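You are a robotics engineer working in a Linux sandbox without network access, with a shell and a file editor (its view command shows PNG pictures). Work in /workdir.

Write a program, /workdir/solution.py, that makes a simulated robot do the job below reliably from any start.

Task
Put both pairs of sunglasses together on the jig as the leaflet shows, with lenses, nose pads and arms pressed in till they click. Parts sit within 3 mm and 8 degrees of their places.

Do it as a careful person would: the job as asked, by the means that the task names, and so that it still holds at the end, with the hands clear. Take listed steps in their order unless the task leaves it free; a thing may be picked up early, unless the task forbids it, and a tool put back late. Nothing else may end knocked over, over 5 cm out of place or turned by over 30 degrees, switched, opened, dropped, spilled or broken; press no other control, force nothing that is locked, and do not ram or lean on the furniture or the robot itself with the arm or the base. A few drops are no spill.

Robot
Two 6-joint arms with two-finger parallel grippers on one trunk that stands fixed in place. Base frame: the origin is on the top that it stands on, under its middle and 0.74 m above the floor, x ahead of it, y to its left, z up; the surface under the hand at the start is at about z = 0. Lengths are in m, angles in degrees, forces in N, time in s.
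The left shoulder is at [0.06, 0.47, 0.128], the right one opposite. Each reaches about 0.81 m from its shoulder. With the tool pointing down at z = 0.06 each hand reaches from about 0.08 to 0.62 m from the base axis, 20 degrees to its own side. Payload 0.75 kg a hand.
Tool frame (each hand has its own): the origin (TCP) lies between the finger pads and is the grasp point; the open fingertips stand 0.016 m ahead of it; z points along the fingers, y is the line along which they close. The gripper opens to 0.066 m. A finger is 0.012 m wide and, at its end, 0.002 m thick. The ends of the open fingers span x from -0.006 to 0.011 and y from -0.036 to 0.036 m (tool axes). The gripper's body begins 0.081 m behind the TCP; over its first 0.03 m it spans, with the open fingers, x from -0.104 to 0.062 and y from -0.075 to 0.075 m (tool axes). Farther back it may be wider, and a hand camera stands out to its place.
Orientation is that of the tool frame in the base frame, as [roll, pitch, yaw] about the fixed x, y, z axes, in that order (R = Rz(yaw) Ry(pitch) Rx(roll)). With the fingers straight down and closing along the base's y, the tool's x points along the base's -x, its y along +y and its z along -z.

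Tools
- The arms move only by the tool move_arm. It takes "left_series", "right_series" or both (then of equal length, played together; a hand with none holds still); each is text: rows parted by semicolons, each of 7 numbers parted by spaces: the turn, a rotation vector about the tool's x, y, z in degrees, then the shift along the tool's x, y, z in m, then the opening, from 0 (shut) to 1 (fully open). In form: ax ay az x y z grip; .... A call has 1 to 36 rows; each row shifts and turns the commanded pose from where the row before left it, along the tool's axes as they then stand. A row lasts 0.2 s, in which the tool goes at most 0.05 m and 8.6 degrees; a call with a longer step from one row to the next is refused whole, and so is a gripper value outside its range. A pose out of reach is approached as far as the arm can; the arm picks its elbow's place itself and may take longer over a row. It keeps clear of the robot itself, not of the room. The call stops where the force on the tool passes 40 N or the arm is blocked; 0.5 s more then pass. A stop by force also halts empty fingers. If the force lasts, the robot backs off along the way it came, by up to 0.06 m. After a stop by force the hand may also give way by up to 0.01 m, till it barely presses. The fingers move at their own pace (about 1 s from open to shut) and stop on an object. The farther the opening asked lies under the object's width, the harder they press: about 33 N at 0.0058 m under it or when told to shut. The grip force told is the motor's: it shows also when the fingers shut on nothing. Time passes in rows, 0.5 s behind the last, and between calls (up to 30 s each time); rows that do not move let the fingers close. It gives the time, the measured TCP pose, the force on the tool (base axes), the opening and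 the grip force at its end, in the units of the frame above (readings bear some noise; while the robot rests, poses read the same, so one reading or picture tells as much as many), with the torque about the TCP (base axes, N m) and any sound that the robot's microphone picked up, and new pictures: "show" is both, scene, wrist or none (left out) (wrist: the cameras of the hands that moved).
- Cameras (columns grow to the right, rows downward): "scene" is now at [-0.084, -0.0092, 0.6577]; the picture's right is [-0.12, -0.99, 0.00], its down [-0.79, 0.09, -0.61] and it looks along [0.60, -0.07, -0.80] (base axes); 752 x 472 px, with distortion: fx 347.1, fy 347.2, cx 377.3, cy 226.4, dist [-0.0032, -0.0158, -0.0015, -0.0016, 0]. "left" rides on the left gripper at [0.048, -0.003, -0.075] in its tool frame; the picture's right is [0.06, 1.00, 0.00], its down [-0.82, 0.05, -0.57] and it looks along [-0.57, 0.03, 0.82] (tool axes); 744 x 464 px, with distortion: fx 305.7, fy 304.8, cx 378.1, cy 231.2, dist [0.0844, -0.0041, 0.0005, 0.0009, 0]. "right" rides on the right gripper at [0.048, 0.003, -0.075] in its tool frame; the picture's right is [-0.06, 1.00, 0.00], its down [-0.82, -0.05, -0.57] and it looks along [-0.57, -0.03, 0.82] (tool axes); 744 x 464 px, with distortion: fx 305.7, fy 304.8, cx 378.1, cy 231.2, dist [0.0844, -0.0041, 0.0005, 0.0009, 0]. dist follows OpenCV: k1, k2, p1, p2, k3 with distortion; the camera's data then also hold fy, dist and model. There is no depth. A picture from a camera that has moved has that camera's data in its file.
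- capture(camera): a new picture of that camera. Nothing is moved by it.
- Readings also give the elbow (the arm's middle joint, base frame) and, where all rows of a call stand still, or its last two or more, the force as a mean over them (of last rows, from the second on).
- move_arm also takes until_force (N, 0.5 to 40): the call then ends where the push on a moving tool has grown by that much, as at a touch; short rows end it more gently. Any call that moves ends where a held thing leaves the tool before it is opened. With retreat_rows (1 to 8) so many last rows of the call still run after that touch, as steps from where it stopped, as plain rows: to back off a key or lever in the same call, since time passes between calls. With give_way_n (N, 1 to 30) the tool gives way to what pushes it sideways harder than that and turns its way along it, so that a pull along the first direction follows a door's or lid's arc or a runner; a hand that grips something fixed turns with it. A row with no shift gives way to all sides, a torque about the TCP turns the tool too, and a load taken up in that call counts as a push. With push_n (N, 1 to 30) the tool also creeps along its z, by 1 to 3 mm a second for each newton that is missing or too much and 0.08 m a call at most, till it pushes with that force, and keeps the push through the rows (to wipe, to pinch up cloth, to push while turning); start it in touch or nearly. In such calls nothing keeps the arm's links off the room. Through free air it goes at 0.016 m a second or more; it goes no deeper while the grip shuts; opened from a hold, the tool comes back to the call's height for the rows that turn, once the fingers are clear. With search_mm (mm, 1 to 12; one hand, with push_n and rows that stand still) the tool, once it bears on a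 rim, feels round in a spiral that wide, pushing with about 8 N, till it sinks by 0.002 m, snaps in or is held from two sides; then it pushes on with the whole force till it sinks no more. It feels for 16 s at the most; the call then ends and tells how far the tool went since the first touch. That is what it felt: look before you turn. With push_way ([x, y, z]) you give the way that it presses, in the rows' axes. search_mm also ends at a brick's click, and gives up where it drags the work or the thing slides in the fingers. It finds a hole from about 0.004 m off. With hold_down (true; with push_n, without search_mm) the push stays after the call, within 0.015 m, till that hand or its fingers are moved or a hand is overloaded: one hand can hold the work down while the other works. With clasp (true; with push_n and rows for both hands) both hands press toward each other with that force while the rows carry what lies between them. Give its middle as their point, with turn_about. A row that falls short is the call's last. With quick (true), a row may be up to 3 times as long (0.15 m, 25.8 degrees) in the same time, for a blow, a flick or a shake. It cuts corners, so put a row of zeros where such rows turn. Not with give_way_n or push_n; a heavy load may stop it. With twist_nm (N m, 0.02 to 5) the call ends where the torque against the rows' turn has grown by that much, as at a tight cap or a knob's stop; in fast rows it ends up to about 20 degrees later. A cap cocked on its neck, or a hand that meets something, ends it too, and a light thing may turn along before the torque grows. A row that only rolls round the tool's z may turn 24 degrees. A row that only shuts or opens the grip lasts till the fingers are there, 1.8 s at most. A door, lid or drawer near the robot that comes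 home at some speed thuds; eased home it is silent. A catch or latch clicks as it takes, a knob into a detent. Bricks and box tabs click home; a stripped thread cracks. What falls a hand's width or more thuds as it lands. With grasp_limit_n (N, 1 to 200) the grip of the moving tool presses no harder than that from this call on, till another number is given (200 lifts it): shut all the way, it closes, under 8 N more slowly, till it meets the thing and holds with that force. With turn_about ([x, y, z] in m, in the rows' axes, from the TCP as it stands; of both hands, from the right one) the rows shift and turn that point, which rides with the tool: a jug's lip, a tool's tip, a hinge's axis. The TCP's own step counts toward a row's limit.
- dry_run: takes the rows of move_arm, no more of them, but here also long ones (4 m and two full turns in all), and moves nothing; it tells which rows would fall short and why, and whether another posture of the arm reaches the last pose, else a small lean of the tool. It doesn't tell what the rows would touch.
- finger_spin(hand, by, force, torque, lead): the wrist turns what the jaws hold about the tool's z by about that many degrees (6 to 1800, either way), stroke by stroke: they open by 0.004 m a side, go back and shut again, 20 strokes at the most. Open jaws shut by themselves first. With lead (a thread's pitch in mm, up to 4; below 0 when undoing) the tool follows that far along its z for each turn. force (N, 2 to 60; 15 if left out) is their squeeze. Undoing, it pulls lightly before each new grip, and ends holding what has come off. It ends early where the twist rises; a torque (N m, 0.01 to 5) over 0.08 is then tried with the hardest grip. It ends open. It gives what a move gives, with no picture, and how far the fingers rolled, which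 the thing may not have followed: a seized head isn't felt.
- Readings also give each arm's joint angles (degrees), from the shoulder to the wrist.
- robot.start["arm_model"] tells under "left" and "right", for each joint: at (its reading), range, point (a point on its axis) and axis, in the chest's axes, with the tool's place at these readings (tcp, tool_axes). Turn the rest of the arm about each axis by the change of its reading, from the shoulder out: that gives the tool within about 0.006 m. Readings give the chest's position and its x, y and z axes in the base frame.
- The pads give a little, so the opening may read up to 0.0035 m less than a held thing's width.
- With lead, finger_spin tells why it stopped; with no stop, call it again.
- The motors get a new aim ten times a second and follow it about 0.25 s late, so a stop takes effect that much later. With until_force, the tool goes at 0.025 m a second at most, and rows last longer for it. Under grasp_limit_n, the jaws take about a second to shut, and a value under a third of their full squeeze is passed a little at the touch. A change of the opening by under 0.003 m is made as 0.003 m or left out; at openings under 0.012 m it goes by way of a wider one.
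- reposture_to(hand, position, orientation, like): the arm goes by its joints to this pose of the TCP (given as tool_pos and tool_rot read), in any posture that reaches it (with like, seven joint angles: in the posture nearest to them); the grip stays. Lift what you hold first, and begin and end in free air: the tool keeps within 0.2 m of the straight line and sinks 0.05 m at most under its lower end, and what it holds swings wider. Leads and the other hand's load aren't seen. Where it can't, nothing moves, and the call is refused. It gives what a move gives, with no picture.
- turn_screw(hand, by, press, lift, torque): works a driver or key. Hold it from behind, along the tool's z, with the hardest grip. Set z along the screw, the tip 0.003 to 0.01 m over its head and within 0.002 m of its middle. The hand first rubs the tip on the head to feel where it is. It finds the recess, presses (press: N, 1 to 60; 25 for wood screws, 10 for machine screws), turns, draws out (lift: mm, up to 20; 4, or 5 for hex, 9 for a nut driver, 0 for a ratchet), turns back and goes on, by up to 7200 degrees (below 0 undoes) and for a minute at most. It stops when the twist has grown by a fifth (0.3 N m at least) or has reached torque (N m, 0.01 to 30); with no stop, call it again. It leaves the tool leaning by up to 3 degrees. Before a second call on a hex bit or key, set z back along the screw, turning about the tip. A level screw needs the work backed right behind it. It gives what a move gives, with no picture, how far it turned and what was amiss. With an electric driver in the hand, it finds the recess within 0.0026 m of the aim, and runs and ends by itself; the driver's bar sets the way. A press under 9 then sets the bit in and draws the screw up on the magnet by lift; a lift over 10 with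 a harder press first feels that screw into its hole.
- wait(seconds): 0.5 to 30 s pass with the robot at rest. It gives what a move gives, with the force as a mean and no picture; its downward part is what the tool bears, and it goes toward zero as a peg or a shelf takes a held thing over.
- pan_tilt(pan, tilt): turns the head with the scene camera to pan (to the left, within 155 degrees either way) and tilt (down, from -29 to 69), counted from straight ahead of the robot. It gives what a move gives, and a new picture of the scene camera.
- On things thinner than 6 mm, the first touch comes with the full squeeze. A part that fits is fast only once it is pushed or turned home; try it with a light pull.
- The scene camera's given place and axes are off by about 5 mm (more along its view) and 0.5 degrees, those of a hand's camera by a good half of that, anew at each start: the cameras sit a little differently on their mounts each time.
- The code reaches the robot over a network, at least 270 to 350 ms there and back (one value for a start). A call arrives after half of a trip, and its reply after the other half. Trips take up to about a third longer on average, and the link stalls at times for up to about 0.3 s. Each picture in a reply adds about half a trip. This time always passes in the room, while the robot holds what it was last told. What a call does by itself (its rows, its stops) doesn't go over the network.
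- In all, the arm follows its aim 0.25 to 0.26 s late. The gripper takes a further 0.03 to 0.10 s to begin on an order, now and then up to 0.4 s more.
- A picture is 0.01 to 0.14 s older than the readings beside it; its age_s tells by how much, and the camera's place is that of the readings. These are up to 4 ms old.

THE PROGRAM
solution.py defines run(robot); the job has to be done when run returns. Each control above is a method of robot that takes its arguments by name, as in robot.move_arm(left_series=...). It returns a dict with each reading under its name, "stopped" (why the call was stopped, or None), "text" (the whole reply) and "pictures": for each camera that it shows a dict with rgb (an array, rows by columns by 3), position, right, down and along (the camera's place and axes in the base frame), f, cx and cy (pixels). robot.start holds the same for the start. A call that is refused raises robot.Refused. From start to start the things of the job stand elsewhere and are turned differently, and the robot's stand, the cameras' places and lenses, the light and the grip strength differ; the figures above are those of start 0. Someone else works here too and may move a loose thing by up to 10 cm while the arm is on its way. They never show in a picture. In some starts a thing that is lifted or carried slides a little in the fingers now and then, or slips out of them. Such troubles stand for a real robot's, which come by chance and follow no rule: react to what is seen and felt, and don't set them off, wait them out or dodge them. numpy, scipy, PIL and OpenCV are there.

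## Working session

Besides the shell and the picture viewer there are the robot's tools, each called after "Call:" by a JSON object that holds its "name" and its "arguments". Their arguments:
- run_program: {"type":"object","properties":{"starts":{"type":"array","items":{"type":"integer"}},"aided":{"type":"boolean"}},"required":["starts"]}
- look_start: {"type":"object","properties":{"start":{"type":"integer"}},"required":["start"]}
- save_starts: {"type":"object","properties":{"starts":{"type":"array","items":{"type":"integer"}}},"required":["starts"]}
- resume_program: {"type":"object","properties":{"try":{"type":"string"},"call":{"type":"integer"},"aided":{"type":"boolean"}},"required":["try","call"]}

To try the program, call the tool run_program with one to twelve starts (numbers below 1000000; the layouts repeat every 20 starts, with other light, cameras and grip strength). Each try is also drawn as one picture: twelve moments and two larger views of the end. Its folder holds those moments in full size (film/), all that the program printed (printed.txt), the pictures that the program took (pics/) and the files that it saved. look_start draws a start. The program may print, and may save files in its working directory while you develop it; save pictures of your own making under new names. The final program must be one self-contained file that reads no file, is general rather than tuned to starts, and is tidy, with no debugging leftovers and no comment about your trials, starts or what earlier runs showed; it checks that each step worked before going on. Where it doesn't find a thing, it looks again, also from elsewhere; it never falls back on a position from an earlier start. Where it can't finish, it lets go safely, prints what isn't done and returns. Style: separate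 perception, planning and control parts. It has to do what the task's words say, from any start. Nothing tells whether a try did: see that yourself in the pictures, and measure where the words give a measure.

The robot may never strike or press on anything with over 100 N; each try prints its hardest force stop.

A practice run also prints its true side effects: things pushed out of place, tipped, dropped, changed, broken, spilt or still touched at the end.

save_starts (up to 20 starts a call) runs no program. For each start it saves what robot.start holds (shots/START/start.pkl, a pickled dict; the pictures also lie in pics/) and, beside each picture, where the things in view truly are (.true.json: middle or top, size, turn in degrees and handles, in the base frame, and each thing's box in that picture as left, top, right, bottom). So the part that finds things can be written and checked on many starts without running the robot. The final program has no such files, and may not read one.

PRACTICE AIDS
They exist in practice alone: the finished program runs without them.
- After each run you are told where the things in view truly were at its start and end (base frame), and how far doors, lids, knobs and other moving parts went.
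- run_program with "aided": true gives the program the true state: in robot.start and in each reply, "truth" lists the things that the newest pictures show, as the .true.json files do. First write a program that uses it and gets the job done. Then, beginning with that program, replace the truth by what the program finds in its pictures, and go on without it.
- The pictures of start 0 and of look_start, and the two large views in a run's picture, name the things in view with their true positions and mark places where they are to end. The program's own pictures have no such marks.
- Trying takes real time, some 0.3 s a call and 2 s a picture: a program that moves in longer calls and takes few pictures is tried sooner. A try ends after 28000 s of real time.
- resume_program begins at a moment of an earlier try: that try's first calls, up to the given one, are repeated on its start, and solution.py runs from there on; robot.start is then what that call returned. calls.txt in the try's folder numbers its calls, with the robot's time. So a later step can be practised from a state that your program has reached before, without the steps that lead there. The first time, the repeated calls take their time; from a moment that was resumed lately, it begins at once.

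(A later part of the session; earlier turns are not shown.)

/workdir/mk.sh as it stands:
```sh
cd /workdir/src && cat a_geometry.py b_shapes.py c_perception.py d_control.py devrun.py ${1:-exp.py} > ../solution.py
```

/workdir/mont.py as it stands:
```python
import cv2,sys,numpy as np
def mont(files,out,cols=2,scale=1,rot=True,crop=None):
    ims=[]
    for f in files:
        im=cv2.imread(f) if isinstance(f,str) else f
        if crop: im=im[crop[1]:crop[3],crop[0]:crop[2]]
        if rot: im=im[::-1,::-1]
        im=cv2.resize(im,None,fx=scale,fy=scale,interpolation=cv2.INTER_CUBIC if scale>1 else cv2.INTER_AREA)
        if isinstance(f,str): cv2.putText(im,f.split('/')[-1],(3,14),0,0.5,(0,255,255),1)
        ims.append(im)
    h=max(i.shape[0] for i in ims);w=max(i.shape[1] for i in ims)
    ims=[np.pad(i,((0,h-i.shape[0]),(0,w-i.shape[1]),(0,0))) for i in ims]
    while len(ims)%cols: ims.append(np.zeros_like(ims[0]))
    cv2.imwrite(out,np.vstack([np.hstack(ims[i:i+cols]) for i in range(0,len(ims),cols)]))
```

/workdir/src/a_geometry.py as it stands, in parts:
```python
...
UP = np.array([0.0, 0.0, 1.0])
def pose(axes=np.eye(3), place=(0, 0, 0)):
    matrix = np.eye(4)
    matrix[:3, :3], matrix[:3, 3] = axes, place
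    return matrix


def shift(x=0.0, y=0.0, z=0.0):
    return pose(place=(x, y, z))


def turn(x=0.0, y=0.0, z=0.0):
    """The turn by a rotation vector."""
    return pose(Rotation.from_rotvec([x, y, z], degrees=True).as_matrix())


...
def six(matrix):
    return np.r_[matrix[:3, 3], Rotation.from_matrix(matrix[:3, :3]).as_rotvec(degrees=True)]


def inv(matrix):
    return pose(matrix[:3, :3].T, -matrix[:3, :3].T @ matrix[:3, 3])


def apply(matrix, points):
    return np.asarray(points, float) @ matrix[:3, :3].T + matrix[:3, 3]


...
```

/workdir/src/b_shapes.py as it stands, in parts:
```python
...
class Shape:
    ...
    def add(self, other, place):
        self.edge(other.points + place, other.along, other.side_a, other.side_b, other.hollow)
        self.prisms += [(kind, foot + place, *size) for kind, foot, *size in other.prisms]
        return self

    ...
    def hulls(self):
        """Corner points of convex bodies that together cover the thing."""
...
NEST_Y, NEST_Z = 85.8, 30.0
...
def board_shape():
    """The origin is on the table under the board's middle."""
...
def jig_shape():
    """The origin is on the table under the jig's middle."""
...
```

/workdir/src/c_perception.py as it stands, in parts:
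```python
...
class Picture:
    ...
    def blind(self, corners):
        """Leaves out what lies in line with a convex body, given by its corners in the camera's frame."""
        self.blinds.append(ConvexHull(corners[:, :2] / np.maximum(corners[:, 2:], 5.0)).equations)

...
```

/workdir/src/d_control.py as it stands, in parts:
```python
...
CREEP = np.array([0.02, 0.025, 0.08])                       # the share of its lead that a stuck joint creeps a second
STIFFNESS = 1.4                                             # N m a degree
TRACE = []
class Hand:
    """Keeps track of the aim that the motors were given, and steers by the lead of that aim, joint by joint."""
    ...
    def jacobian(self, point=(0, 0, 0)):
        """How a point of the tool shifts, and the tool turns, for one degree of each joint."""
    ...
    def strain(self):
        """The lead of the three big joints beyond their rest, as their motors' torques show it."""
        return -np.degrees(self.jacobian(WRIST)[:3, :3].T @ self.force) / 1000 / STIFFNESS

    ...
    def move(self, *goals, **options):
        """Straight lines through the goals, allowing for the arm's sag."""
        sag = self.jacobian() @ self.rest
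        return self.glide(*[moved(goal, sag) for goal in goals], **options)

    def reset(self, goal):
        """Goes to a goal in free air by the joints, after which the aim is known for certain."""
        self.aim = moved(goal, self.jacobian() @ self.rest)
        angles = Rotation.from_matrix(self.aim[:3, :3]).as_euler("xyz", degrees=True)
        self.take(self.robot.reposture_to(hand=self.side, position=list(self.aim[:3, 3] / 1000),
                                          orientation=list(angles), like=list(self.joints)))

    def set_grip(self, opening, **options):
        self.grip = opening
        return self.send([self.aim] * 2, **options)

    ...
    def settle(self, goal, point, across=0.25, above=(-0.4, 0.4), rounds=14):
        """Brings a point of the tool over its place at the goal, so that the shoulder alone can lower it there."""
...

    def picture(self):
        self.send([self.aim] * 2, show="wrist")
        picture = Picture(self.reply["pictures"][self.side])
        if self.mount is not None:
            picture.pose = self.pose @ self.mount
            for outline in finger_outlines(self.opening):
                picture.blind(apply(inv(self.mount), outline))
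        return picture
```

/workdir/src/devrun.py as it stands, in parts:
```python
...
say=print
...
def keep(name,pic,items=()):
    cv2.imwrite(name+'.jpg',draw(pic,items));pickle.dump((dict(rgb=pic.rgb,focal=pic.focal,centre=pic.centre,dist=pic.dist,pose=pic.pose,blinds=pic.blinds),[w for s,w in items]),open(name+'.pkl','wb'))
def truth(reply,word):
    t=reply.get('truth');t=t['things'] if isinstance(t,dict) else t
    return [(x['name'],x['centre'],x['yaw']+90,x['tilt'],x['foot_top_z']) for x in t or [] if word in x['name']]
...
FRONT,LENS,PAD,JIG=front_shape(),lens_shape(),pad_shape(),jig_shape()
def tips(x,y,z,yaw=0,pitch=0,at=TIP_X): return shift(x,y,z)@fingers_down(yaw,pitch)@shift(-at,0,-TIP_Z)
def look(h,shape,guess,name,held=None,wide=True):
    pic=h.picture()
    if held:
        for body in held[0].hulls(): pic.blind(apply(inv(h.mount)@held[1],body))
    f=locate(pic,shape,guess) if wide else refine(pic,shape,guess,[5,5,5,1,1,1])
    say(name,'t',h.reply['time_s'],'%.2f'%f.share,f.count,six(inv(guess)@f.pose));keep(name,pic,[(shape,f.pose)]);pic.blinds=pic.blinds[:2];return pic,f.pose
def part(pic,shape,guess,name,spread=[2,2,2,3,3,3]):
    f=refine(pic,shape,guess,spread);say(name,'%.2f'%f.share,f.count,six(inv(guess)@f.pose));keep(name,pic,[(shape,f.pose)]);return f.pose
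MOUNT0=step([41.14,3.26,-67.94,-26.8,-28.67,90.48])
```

View /tmp/m.png

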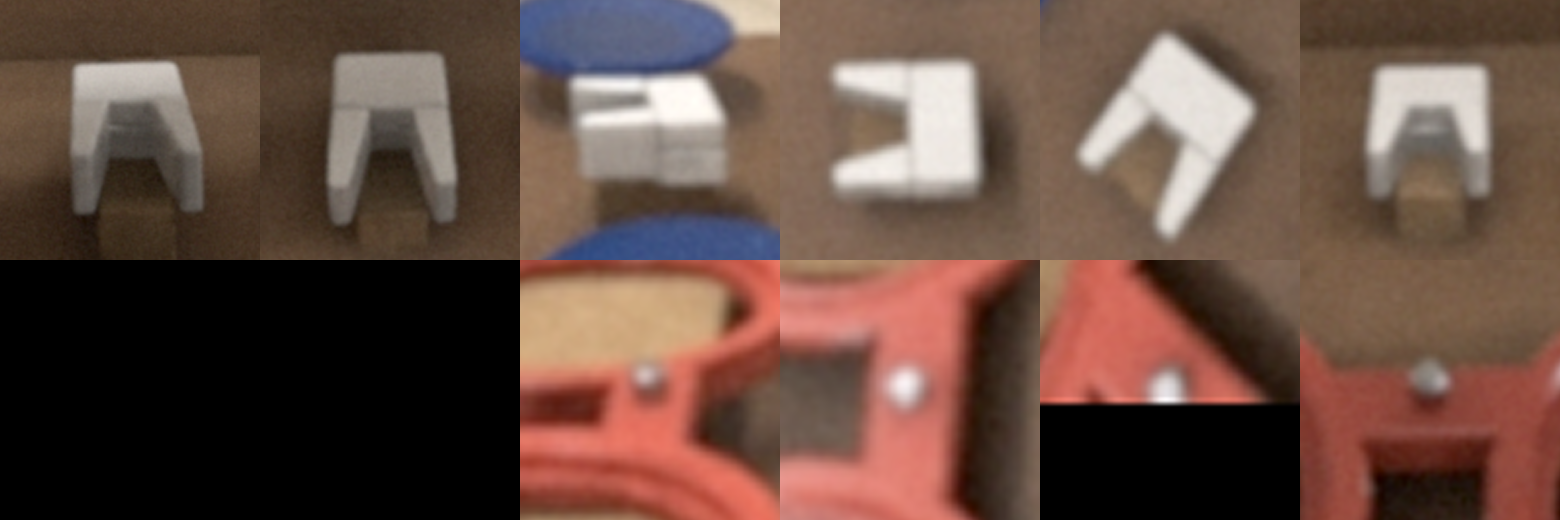

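```bash
cd /workdir; python - <<'EOF'
s=open('src/d_control.py').read()
s=s.replace("STIFFNESS = 1.4                                             # N m a degree","STIFFNESS = np.array([6.3, 6.3, 6.3, 2.0, 2.0, 2.0])        # N m a degree\nSHOWN = 1.4                                                 # N m that the force reading shows for a degree of a stuck joint's lead")
s=s.replace("/ 1000 / STIFFNESS","/ 1000 / SHOWN")
s=s.replace("    def picture(self):",'''    def bear(self, point, force, **options):
        """Has a point of the tool, which touches something, push with this force."""
        lead = np.degrees(self.jacobian(point)[:3].T @ force) / 1000 / STIFFNESS
        return self.lead(lead + [0, 0.55, 0, 0, 0, 0], **options)

    def picture(self):''')
open('src/d_control.py','w').write(s)
EOF
cat > src/exp.py <<'EOF'
def run(robot):
    h=Hand(robot,'right');h.mount=MOUNT0
    h.reset(shift(z=100)@h.pose)
    B=board_shape().add(LENS,[8,50,21.8]).add(LENS,[8,-50,21.8]).add(PAD,[12.8,0,20.4])
    O=shift(293,-315,0)@turn(z=-8);Jg=shift(350,0,0);Y,PI=0,12
    h.move(shift(z=40)@h.pose,O@tips(-60,0,200,0,0),O@tips(-20,0,90,Y,PI));pic,O=look(h,B,O,'b0')
    h.set_grip(30)
    h.move(O@tips(8,0,45,Y,PI));pic,O=look(h,B,O,'b1',wide=False)
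    L=part(pic,PAD,O@shift(12.8,0,20.4),'l1',[1,1,.2,.2,.2,2]);P=(4,0,15.5)
    g=L@tips(0,0,4,Y,PI);h.move(shift(z=3)@g,pace=8);h.settle(g,P,.7,(-.5,.7))
    pic,O=look(h,B,O,'b2',wide=False);L=part(pic,PAD,O@shift(12.8,0,20.4),'l2',[1,1,.2,.2,.2,2])
    g=L@tips(0,0,4,Y,PI);h.settle(g,P,.5,(-.5,.7));h.lead(np.zeros(6),0)
    h.set_grip(0);say('grip',h.opening,h.reply['right_grip_force'],six(inv(g)@h.pose));inh=inv(h.pose)@L
    h.move(O@tips(8,0,60,Y,PI),pace=10);pic=h.picture();inh=inv(h.pose)@part(pic,PAD,h.pose@inh,'held',[1,1,.3,1,1,2]);say(h.opening,truth(h.reply,'white'))
    S=jig_shape().add(FRONT,[0,-NEST_Y,NEST_Z]);y=-NEST_Y
    h.move(O@tips(-80,0,100,Y,PI),Jg@shift(-60,y,NEST_Z+70)@inv(inh),Jg@shift(30,y,NEST_Z+70)@inv(inh))
    pic,Jg=look(h,S,Jg,'jig0',(PAD,inh))
    h.move(Jg@shift(11,y,NEST_Z+28)@inv(inh))
    pic,Jg=look(h,S,Jg,'jig1',(PAD,inh),False)
    g=Jg@shift(11,y,NEST_Z+9)@inv(inh);h.move(shift(z=3)@g,pace=8);h.settle(g,inh[:3,3],.6,(1,3))
    pic,Jg=look(h,S,Jg,'jig2',(PAD,inh),False)
    for b in PAD.hulls(): pic.blind(apply(inv(h.mount)@inh,b))
    F=part(pic,FRONT,Jg@shift(0,-NEST_Y,NEST_Z),'f2',[1,1,.5,.2,.2,1]);pic.blinds=pic.blinds[:2];part(pic,PAD,h.pose@inh,'held2',[.5,.5,.3,1,1,1])
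    g=F@shift(11,0,9)@inv(inh);h.settle(g,inh[:3,3],.4,(.5,2))
    for n in (4,4,8,12,16,20,25):
        h.bear(inh[:3,3],-n*UP);say(n,six(inv(F)@h.pose@inh),h.force,truth(h.reply,'white'))
    h.lead(np.zeros(6));h.set_grip(26);h.move(shift(z=30)@h.pose,pace=10);h.set_grip(66)
    pic=h.picture();F=part(pic,FRONT,F,'f5',[2,2,1,.3,.3,1]);L=part(pic,PAD,F@shift(11,0,5),'l5',[1,1,1,2,2,2]);say(six(inv(F)@L),truth(h.reply,'white'))
    h.move(shift(z=140)@h.pose,O@tips(-20,-35,210,0,0),O@tips(10,-35,130,0,12));pic,O=look(h,B,O,'a0')
    h.set_grip(26);g=O@tips(63.5,-35,97,0,12);h.move(g,pace=10);h.settle(g,P,1,(-1.5,1.5));pic,O=look(h,B,O,'a1',wide=False)
    g=O@tips(63.5,-35,97,0,12);h.settle(g,P,.5,(-1,1));h.lead(np.zeros(6),0);h.set_grip(0);say('grip',h.opening);pic,O=look(h,B,O,'a2',wide=False)
    say('tool in board',six(inv(O)@h.pose))
    h.move(O@shift(z=60)@inv(O)@h.pose,pace=5);keep('a3',h.picture());say(truth(h.reply,'coral sunglasses arm'))
    h.move(shift(z=90)@h.pose,tips(250,-60,270,0,12));keep('a4',h.picture())
    l=Hand(robot,'left');l.reset(tips(250,100,240,-90,55));l.move(tips(250,-10,175,-90,55));keep('t0',l.picture());say(six(l.pose),six(h.pose))
    h.move(tips(250,-60,270,90,12));keep('t1',l.picture());l.move(tips(250,100,240,-90,55))
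EOF
sh mk.sh
```

```text
(no output)
```

Call:
{"name": "resume_program", "arguments": {"try": "011_start0", "call": 75, "aided": true}}

```text
start 0: the program ran to its end; ended at 314 s after 65 calls; force stops 0; side effects: coral arm1 is still touched; picture: runs/024_start0/film.png
truly, at the start (base frame, m): tortoiseshell sunglasses front middle [0.232, 0.282, 0.026], turned -88.0 degrees; coral sunglasses front middle [0.239, -0.307, 0.026], turned -98.0 degrees; green lens middle [0.293, 0.334, 0.023], turned -88.0 degrees; green lens middle [0.297, 0.234, 0.023], turned -88.0 degrees; orange nose pad middle [0.294, 0.284, 0.025], turned -88.0 degrees; tortoiseshell sunglasses arm middle [0.338, 0.32, 0.08], turned -88.0 degrees; tortoiseshell sunglasses arm middle [0.34, 0.25, 0.08], turned -88.0 degrees; blue lens middle [0.308, -0.266, 0.023], turned -98.0 degrees; blue lens middle [0.294, -0.365, 0.023], turned -98.0 degrees; white nose pad middle [0.301, -0.316, 0.025], turned -98.0 degrees; coral sunglasses arm middle [0.35, -0.288, 0.08], turned -98.0 degrees; coral sunglasses arm middle [0.34, -0.357, 0.08], turned -98.0 degrees; sunglasses jig middle [0.35, 0.0, 0.018], turned -90.0 degrees; tortoiseshell parts board middle [0.287, 0.284, 0.022], turned -88.0 degrees; leaflet middle [0.556, -0.084, 0.133], turned -85.0 degrees; coral parts board middle [0.293, -0.315, 0.022], turned -98.0 degrees
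truly, at the end (base frame, m): tortoiseshell sunglasses front middle [0.232, 0.282, 0.026], turned -88.0 degrees; coral sunglasses front middle [0.349, -0.085, 0.036], turned -90.0 degrees; green lens middle [0.293, 0.334, 0.023], turned -88.0 degrees; green lens middle [0.297, 0.234, 0.023], turned -88.0 degrees; orange nose pad middle [0.294, 0.284, 0.025], turned -88.0 degrees; tortoiseshell sunglasses arm middle [0.338, 0.32, 0.08], turned -88.0 degrees; blue lens middle [0.305, -0.269, 0.023], turned -99.0 degrees; blue lens middle [0.291, -0.367, 0.023], turned -99.0 degrees; white nose pad middle [0.355, -0.085, 0.042], turned -91.0 degrees; coral sunglasses arm middle [0.347, -0.291, 0.08], turned -99.0 degrees; coral sunglasses arm middle [0.255, -0.074, 0.25], turned 2.0 degrees; sunglasses jig middle [0.35, 0.0, 0.018], turned -90.0 degrees; tortoiseshell parts board middle [0.287, 0.284, 0.022], turned -88.0 degrees; leaflet middle [0.556, -0.084, 0.133], turned -85.0 degrees; coral parts board middle [0.29, -0.317, 0.022], turned -99.0 degrees
9.6 0.65 147 [ 0.99 -0.61  0.01 -0.04 -0.25 -0.17]
l2 0.81 50 [ 0.29  0.01 -0.41  0.03 -0.08  0.36]
settle 2 7s [ 0.11 -0.15] 0.58 [ 0.33  0.   -0.52] [-0.58 -0.23]
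grip 16.299999999999997 33.0 [-0.01  0.38 -0.58  0.21 -0.05 -0.58]
held 0.84 26 [ 0.12  0.17 -0.15  0.1  -0.41  0.22]
16.299999999999997 [('white nose pad', [0.294, -0.319, 0.056], -8.0, 1, [0.051, 0.061])]
jig0 t 217.2 0.88 209 [-1.3   7.28  1.45  1.08  0.58 -2.78]
jig1 t 220.0 0.44 208 [-0.18 -0.97  2.    0.27  0.37 -0.41]
settle 3 10s [-0.09  0.05] 1.48 [-0.17 -0.05  0.31] [-0.82 -0.26]
jig2 t 232.6 0.40 135 [-2.15 -0.03  3.53  1.65  1.4   1.07]
f2 0.59 126 [ 0.46  0.03  0.36  0.3  -0.17 -0.6 ]
held2 0.84 27 [ 0.06 -0.02 -0.14  0.01 -0.51 -0.02]
settle 4 11s [0.06 0.  ] 0.53 [-0.18  0.08  0.33] [-0.76 -0.48]
4 [10.42 -1.08  6.47 -0.3   0.21 -0.33] [-1.62 -2.78  2.54] [('white nose pad', [0.353, -0.085, 0.045], 0.0, 2, [0.039, 0.05])]
4 [10.42 -1.08  6.47 -0.3   0.21 -0.33] [-1.85 -2.88  4.95] [('white nose pad', [0.353, -0.085, 0.045], 0.0, 2, [0.039, 0.05])]
8 [10.52 -1.01  6.37 -0.4   0.21 -0.35] [-1.49 -2.19 10.03] [('white nose pad', [0.353, -0.085, 0.045], 0.0, 2, [0.039, 0.05])]
12 [10.51 -0.91  6.36 -0.4   0.21 -0.35] [-0.21 -0.3  13.22] [('white nose pad', [0.353, -0.085, 0.045], 0.0, 2, [0.039, 0.05])]
16 [10.55 -0.96  6.26 -0.5   0.12 -0.27] [-0.41  0.22 18.44] [('white nose pad', [0.353, -0.085, 0.045], 0.0, 2, [0.039, 0.05])]
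20 [10.65 -0.96  6.16 -0.5   0.12 -0.27] [-0.52 -0.02 20.5 ] [('white nose pad', [0.353, -0.085, 0.045], 0.0, 2, [0.039, 0.05])]
25 [10.59 -0.87  6.05 -0.5   0.02 -0.26] [-1.19 -0.93 21.69] [('white nose pad', [0.353, -0.085, 0.045], 0.0, 1, [0.039, 0.05])]
f5 0.51 161 [-0.02  0.41  0.69  0.29  0.3   0.37]
l5 1.00 62 [ 1.   -0.83 -1.84 -1.04 -2.4  -1.16]
[12.   -0.83  3.16 -1.04 -2.4  -1.16] [('white nose pad', [0.355, -0.085, 0.042], -1.0, 0, [0.037, 0.047])]
a0 t 268.7 0.75 212 [-2.18  3.64  1.34  0.34  0.13  0.75]
settle 2 3s [0.14 0.73] -0.28 [-0.29 -0.18 -0.  ] [-0.67 -0.5 ]
a1 t 277.6 0.94 113 [ 2.53  0.09 -0.39  0.13 -0.92 -0.19]
settle 4 10s [ 0.08 -0.34] -0.22 [ 0.11  0.13 -0.49] [-0.54 -0.57]
grip 3.8
a2 t 291.6 0.93 114 [-0.07  0.   -0.1   0.    0.01  0.01]
tool in board [ 64.23 -34.64 112.97  -0.72 167.76  -0.04]
[('coral sunglasses arm', [0.347, -0.291, 0.08], -9.0, 1, [0.009, 0.15]), ('coral sunglasses arm', [0.338, -0.361, 0.135], -8.0, 1, [0.065, 0.205])]
[248.7    5.1  184.4   94.81  94.   -48.35] [252.9  -59.5  284.8   -0.2  167.6   -0.85]
```

```bash
cd /workdir; head -8 runs/024_start0/printed.txt; python -c "
from mont import mont
d='runs/024_start0/'
mont([d+x+'.jpg' for x in ('b2','jig1','jig2','l5','a2','a3')],'/tmp/m.png',cols=2,rot=False,crop=(350,380,1150,928))
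mont([d+x+'.jpg' for x in ('t0','t1')],'/tmp/m2.png',cols=2,rot=False,crop=(450,100,1050,928))
"
```

```text
b0 t 188.9 0.83 319 [-5.1   5.22 -0.7   2.    1.1  -2.74]
b1 t 193.3 0.75 189 [ 1.93 -1.18  0.7  -0.07 -0.36 -0.33]
l1 1.00 62 [ 0.1   0.01 -0.19  0.02 -0.04  0.22]
settle 2 3s [-0.32  0.25] 0.50 [-0.28 -0.19  0.31] [-0.67 -0.25]
b2 t 199.6 0.65 147 [ 0.99 -0.61  0.01 -0.04 -0.25 -0.17]
l2 0.81 50 [ 0.29  0.01 -0.41  0.03 -0.08  0.36]
settle 2 7s [ 0.11 -0.15] 0.58 [ 0.33  0.   -0.52] [-0.58 -0.23]
grip 16.299999999999997 33.0 [-0.01  0.38 -0.58  0.21 -0.05 -0.58]
```

View /tmp/m.png

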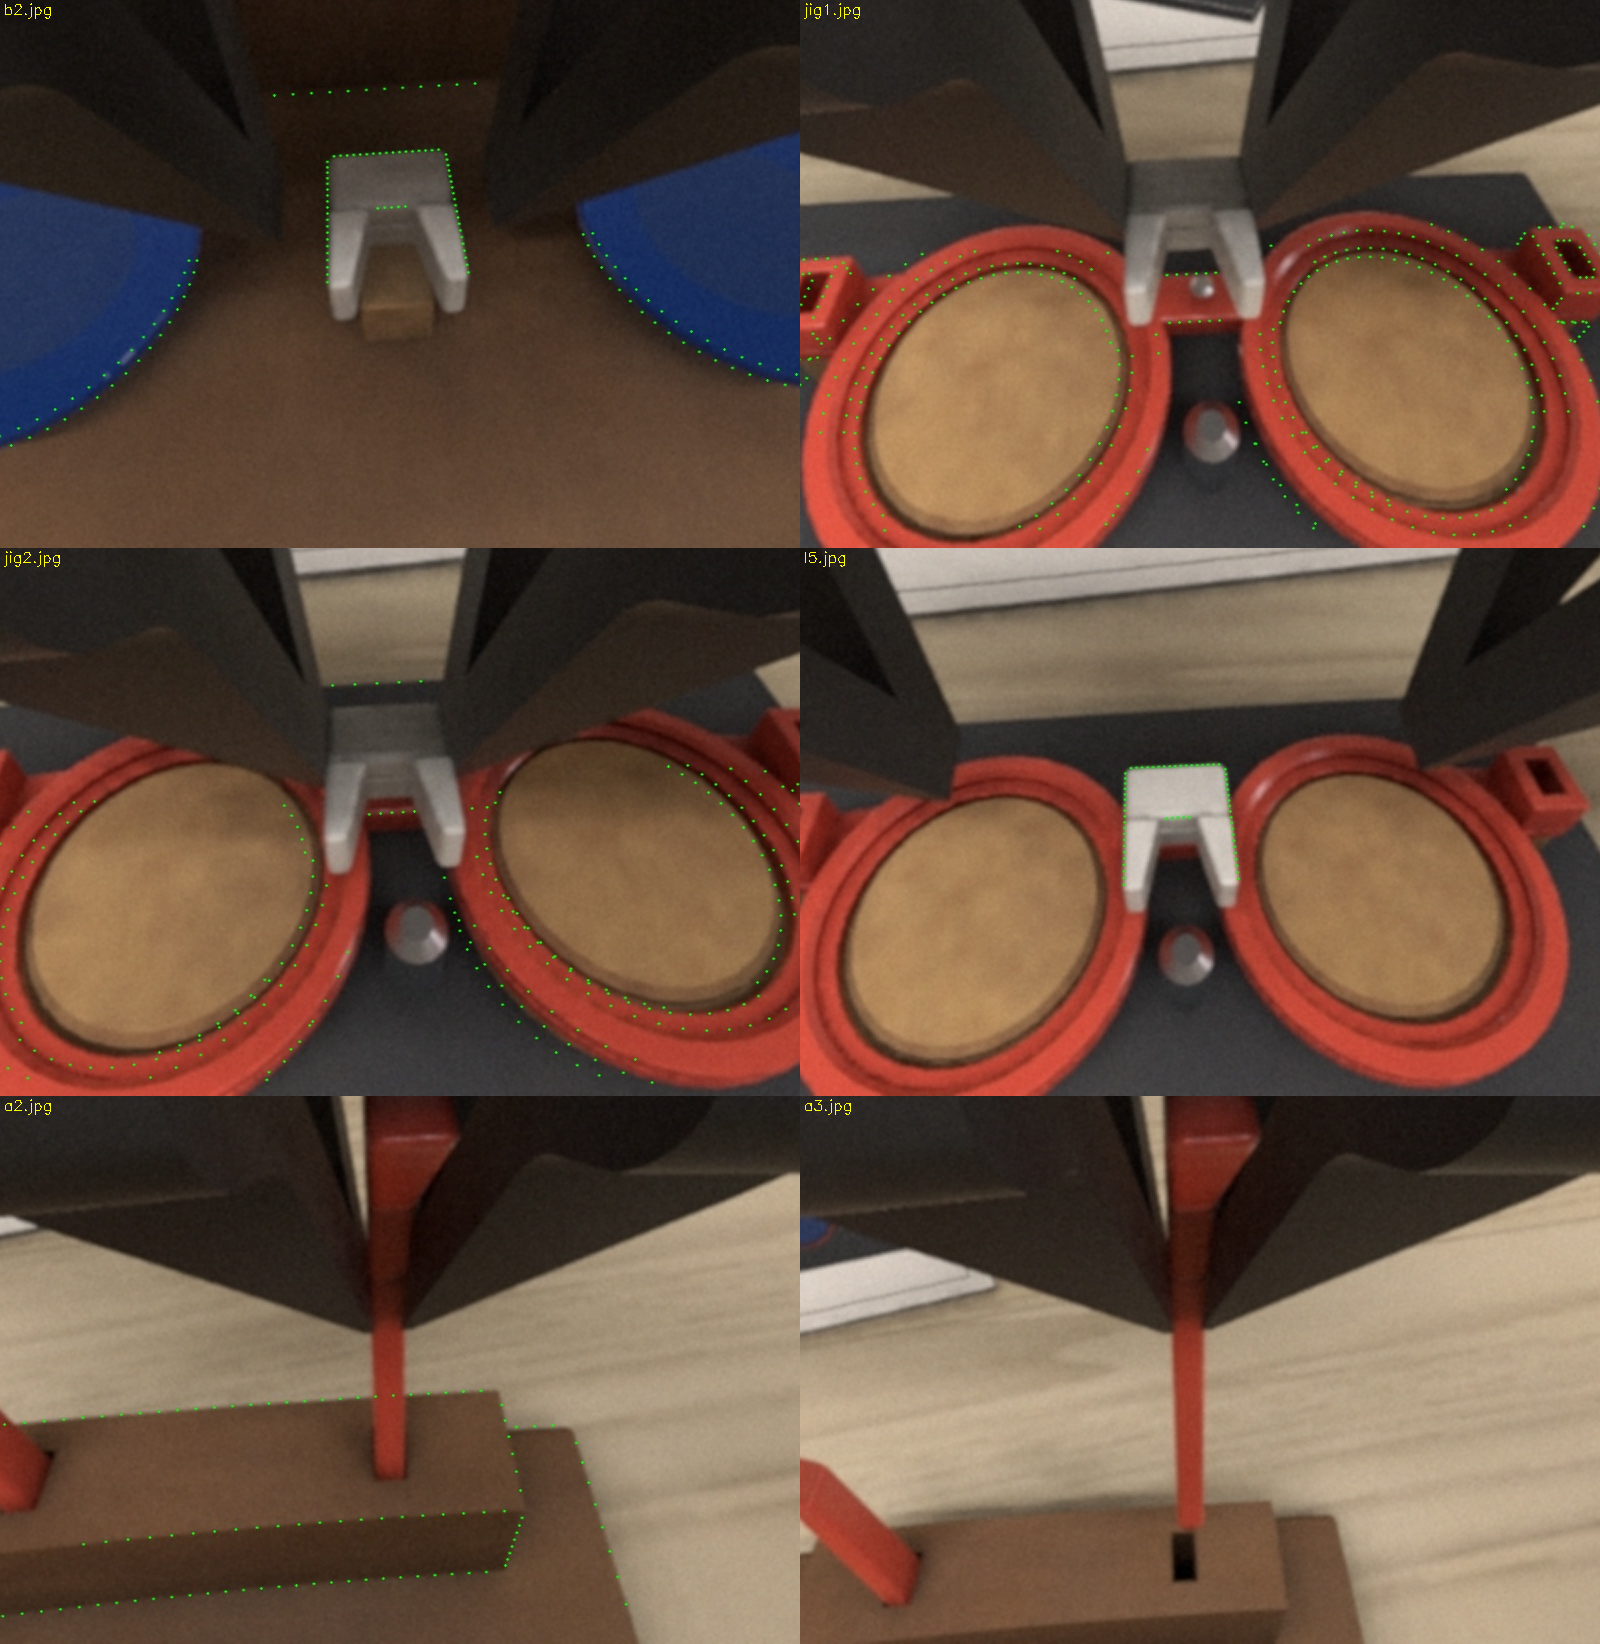

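View /tmp/m2.png

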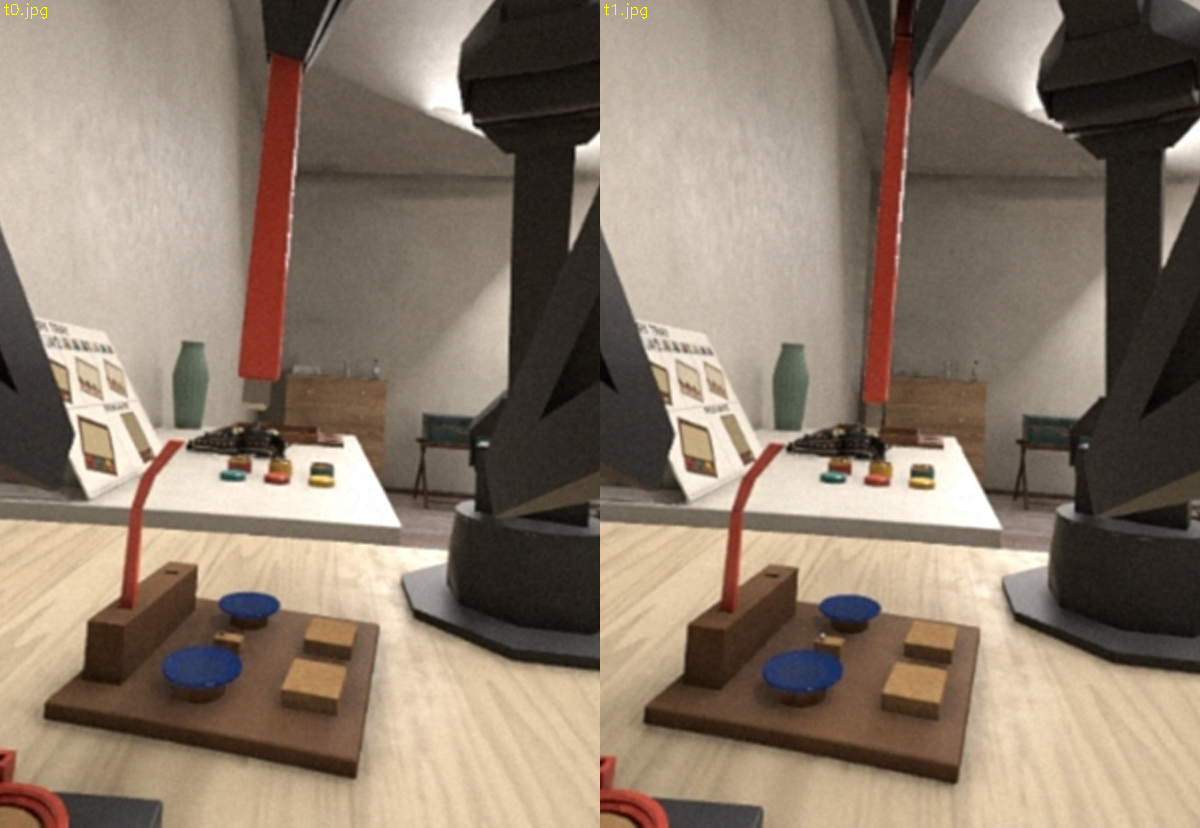

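```bash
cd /workdir && ls && ls src runs && cat mk.sh && wc -l src/* && cat src/a_geometry.py src/b_shapes.py
```

```text
ba.py
ba_board.py
ba_jig.py
board.pkl
board2.pkl
body.py
clear.py
fing.pkl
fing.py
fing2.py
geo.py
hyst.npy
jig.pkl
kin.py
lib0.py
lib1.py
mk.sh
mont.py
pics
plot.py
runs
shots
solution.py
src
start0
t.py
t2.py
t3.py
tab.py
runs:
002_start1
003_start0
004_start0
005_start0
006_start0
007_start0
008_start0
009_start0
010_start2
010_start3
011_start0
012_start0
013_start0
013_start3
014_start0
015_start0
016_start0
017_start0
018_start0
019_start0
019_start5
020_start0
021_start0
022_start0
023_start0
024_start0

src:
a_geometry.py
b_shapes.py
c_perception.py
d_control.py
dev.py
devrun.py
exp.py
cd /workdir/src && cat a_geometry.py b_shapes.py c_perception.py d_control.py devrun.py ${1:-exp.py} > ../solution.py
   76 src/a_geometry.py
  183 src/b_shapes.py
  157 src/c_perception.py
  153 src/d_control.py
   12 src/dev.py
   30 src/devrun.py
   36 src/exp.py
  647 total
"""Puts two pairs of sunglasses together on the jig, in the leaflet's order.

Lengths are in mm and angles in degrees, except in the calls to the robot. A pose is a 4 x 4 matrix.
The parts of this file: geometry, shapes, perception, control, planning, the job.
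"""
import cv2
import numpy as np
from scipy.spatial import ConvexHull
from scipy.spatial.transform import Rotation

# ======================================================================================================
# Geometry
# ======================================================================================================

UP = np.array([0.0, 0.0, 1.0])


def pose(axes=np.eye(3), place=(0, 0, 0)):
    matrix = np.eye(4)
    matrix[:3, :3], matrix[:3, 3] = axes, place
    return matrix


def shift(x=0.0, y=0.0, z=0.0):
    return pose(place=(x, y, z))


def turn(x=0.0, y=0.0, z=0.0):
    """The turn by a rotation vector."""
    return pose(Rotation.from_rotvec([x, y, z], degrees=True).as_matrix())


def step(six):
    """The pose that six numbers stand for: a shift, then a rotation vector."""
    return shift(*six[:3]) @ turn(*six[3:])


def six(matrix):
    return np.r_[matrix[:3, 3], Rotation.from_matrix(matrix[:3, :3]).as_rotvec(degrees=True)]


def inv(matrix):
    return pose(matrix[:3, :3].T, -matrix[:3, :3].T @ matrix[:3, 3])


def apply(matrix, points):
    return np.asarray(points, float) @ matrix[:3, :3].T + matrix[:3, 3]


def unit(vectors):
    return vectors / np.maximum(np.linalg.norm(vectors, axis=-1, keepdims=True), 1e-12)


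def gap(start, end):
    """The shift and the turn, in the outer frame's axes, that lead from one pose to another."""
    return six(pose(end[:3, :3] @ start[:3, :3].T, end[:3, 3] - start[:3, 3]))


def moved(start, by):
    """A pose shifted, and turned about its own origin, in the outer frame's axes."""
    return pose(turn(*by[3:])[:3, :3] @ start[:3, :3], start[:3, 3] + by[:3])


def heading(matrix):
    return np.degrees(np.arctan2(matrix[1, 0], matrix[0, 0]))


def tilt(matrix):
    return np.degrees(np.arccos(np.clip(matrix[2, 2], -1, 1)))


def fingers_down(yaw=0.0, pitch=0.0):
    """The tool pointing down, its camera facing along yaw; pitch leans the fingertips that way."""
    return turn(z=yaw) @ turn(y=180 - pitch)


# ======================================================================================================
# Shapes: what the things look like. In each frame x points away from the robot, y left and z up.
# ======================================================================================================

class Shape:
    """Points on a thing's edges, and the upright prisms that can hide them."""

    def __init__(self):
        self.points, self.along, self.side_a, self.side_b = (np.zeros((0, 3)) for _ in range(4))
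        self.hollow = np.zeros(0, bool)
        self.prisms = []

    def edge(self, points, along, side_a, side_b, hollow=False):
        """Adds points with the edge's direction and the normals of the two faces that meet there."""
        for name, value in (("points", points), ("along", along), ("side_a", side_a), ("side_b", side_b)):
            setattr(self, name, np.vstack([getattr(self, name), np.broadcast_to(value, points.shape)]))
        self.hollow = np.r_[self.hollow, np.broadcast_to(hollow, len(points))]

    def line(self, start, end, side_a, side_b, spacing=2.0, hollow=False):
        start, end = np.array(start, float), np.array(end, float)
        count = max(3, int(np.linalg.norm(end - start) / spacing))
        share = (np.arange(count)[:, None] + 1.0) / (count + 1)
        self.edge(start + share * (end - start), unit(end - start), side_a, side_b, hollow)

    def circle(self, x, y, z, radius, facing=1, outer=1, hollow=False, count=56):
        angle = (np.arange(count) + 0.5) * 2 * np.pi / count
        out = np.c_[np.cos(angle), np.sin(angle), 0 * angle]
        self.edge([x, y, z] + radius * out, np.cross(UP, out), outer * out, facing * UP, hollow)

    def outline(self, corners, z, facing=1, outer=1, spacing=2.0, hollow=False):
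        """Level edges between corners that run counterclockwise."""
        for start, end in zip(corners[:-1], corners[1:]):
            out = np.cross(unit(np.r_[np.subtract(end, start), 0]), UP)
            self.line((*start, z), (*end, z), outer * out, facing * UP, spacing, hollow)

    def box(self, x, y, half_x, half_y, low, high, spacing=2.0, stands=True):
        corners = rectangle(x, y, half_x, half_y)
        self.outline(corners, high, spacing=spacing)
        self.outline(corners, low, 1 if stands else -1, spacing=spacing, hollow=stands)
        for cx, cy in corners[:4]:
            self.line((cx, cy, low), (cx, cy, high), [np.sign(cx - x), 0, 0], [0, np.sign(cy - y), 0], spacing)
        self.block(x, y, half_x, half_y, low, high)

    def block(self, x, y, half_x, half_y, low, high):
        self.prisms.append(("block", np.array([x, y, low]), high - low, half_x, half_y))

    def ring(self, x, y, inner, outer, low, high):
        self.prisms.append(("ring", np.array([x, y, low]), high - low, inner, outer))

    def add(self, other, place):
        self.edge(other.points + place, other.along, other.side_a, other.side_b, other.hollow)
        self.prisms += [(kind, foot + place, *size) for kind, foot, *size in other.prisms]
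        return self

    def seen_from(self, eye):
        """Which edge points show clearly from this place."""
        sight = unit(eye - self.points)
        a, b = (sight * self.side_a).sum(1), (sight * self.side_b).sum(1)
        less, more = np.minimum(a, b), np.maximum(a, b)
        seen = np.where(self.hollow, less > 0.15, (more > 0.12) & ((less < 0) | (less > 0.3)))
        rise = np.where(np.abs(sight[:, 2]) < 1e-3, 1e-3, sight[:, 2])
        for kind, foot, height, u, v in self.prisms:
            levels = foot[2] + np.linspace(0.1, height - 0.1, int(np.clip(height / 1.5, 3, 12)))
            reach = (levels[:, None] - self.points[:, 2]) / rise
            x = self.points[:, 0] + reach * sight[:, 0] - foot[0]
            y = self.points[:, 1] + reach * sight[:, 1] - foot[1]
            if kind == "ring":
                inside = (x * x + y * y < (v - 0.2) ** 2) & (np.hypot(x, y) > u + 0.2)
            else:
                inside = (np.abs(x) < u - 0.2) & (np.abs(y) < v - 0.2)
            seen &= ~(inside & (reach > 0.3)).any(0)
        return seen

    def hulls(self):
        """Corner points of convex bodies that together cover the thing."""
        angle = np.arange(16) * np.pi / 8
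        bodies = []
        for kind, foot, height, u, v in self.prisms:
            base = v * np.c_[np.cos(angle), np.sin(angle)] if kind == "ring" else rectangle(0, 0, u, v)
            bodies.append(foot + [(x, y, z) for x, y in base for z in (0, height)])
        return bodies


def rectangle(x, y, half_x, half_y):
    return [(x + i * half_x, y + j * half_y) for i, j in ((-1, -1), (1, -1), (1, 1), (-1, 1), (-1, -1))]


RIM_Y, RIM_RADIUS, RIM_HEIGHT, LEDGE = 33.7, 27.5, 5.0, 2.5
SOCKET_X, SOCKET_Y, SOCKET_TOP = 13.0, 65.8, 10.4
PEG_X = 11.0
LENS_RADIUS, LENS_HEIGHT = 22.6, 3.0
PAD_HALF_WIDTH, PAD_HEIGHT = 8.65, 9.5
NEST_Y, NEST_Z = 85.8, 30.0


def front_shape():
    """The origin lies between the rims' middles, at their underside."""
    shape = Shape()
    for side in (-1, 1):
        y = side * RIM_Y
        shape.circle(0, y, RIM_HEIGHT, RIM_RADIUS)
        shape.circle(0, y, 0, RIM_RADIUS, facing=-1)
        shape.circle(0, y, RIM_HEIGHT, 23.2, outer=-1)
        shape.circle(0, y, LEDGE, 20.9, outer=-1)
        shape.ring(0, y, 23.2, RIM_RADIUS, 0, RIM_HEIGHT)
        shape.ring(0, y, 20.9, RIM_RADIUS, 0, LEDGE)
        shape.box(SOCKET_X, side * SOCKET_Y, 6.25, 4.8, 0, SOCKET_TOP, stands=False)
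        shape.outline(rectangle(SOCKET_X, side * SOCKET_Y, 3.5, 2.0), SOCKET_TOP + 0.01, outer=-1, spacing=1.5)
        shape.block(SOCKET_X, side * 61, 6.25, 3, 0, RIM_HEIGHT)
    shape.outline([(15.4, -8), (15.4, 8)], RIM_HEIGHT)
    shape.outline([(6.5, 6), (6.5, -6)], RIM_HEIGHT)
    shape.block(PEG_X, 0, 4.5, 12, 0, RIM_HEIGHT)
    return shape


def lens_shape():
    """The origin is the middle of the underside."""
    shape = Shape()
    shape.circle(0, 0, LENS_HEIGHT, LENS_RADIUS, count=80)
    shape.circle(0, 0, 0, LENS_RADIUS, facing=-1, count=80)
    shape.ring(0, 0, -1, LENS_RADIUS, 0, LENS_HEIGHT)
    return shape


def pad_shape():
    """The origin is the middle of the body's underside; the legs point toward the robot."""
    shape, w = Shape(), PAD_HALF_WIDTH
    shape.outline([(-16, -w), (4.8, -w), (4.8, w), (-16, w)], PAD_HEIGHT, spacing=1.0)
    shape.outline([(-16, 5.6), (-4.8, 2.8), (-4.8, -2.8), (-16, -5.6)], PAD_HEIGHT, spacing=1.0)
    shape.block(0, 0, 4.8, w, 0, PAD_HEIGHT)
    for side in (-1, 1):
        shape.block(-10.4, side * 6.6, 5.6, 2.05, 2, PAD_HEIGHT)
    return shape


def board_shape():
    """The origin is on the table under the board's middle."""
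    shape = Shape()
    shape.box(0, 0, 85, 85, 0, 9, spacing=5)
    shape.box(65, 0, 12, 60, 9, 44, spacing=4)
    for side in (-1, 1):
        shape.block(-55, side * RIM_Y, 16, 18, 9, 20.4)
    return shape


def jig_shape():
    """The origin is on the table under the jig's middle."""
    shape = Shape()
    shape.box(0, 0, 49.5, 170, 0, 18, spacing=5)
    for nest in (-NEST_Y, NEST_Y):
        for side in (-1, 1):
            y = nest + side * RIM_Y
            shape.circle(0, y, NEST_Z, 24.8)
            shape.circle(0, y, NEST_Z + 1.0, 19.9)
            shape.circle(0, y, 18, 24.8, hollow=True)
            shape.ring(0, y, -1, 24.8, 18, NEST_Z)
            shape.ring(0, y, -1, 19.9, NEST_Z, NEST_Z + 1.0)
            shape.box(SOCKET_X, nest + side * SOCKET_Y, 5.9, 4.45, 18, NEST_Z - 0.4)
        shape.ring(-10, nest, -1, 4.5, 18, 35)
    return shape


TIP_Z = 15.5          # the fingertips, ahead of the TCP
TIP_X = 4.0           # the middle of their ends
TIP_FAR, TIP_NEAR = np.array([-1.0, -0.2, 15.1]), np.array([8.95, 0.1, 15.95])
FAR_EDGE, NEAR_EDGE = np.array([-0.366, 0.102, -1.0]), np.array([0.196, 0.454, -1.0])


def finger_outlines(opening):
    """Each finger's outline as its own camera sees it, in the tool frame, from the far root to the near one."""
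    bend = TIP_NEAR + 36 * NEAR_EDGE
    line = np.array([TIP_FAR + 62 * FAR_EDGE, TIP_FAR, TIP_NEAR, bend, bend + [0, 90, 0]]) + [0, opening / 2, 0]
    return line, line * [1, -1, 1]


def fingers_shape(opening):
    shape = Shape()
    for root, far, near, bend, _ in finger_outlines(opening):
        for start, end, spacing in ((far, far + 0.6 * (root - far), 2.5), (far, near, 1), (near, bend, 2.5)):
            shape.line(start, end, [0.6, 0, -0.8], [-0.6, 0, 0.8], spacing)
    return shape
```

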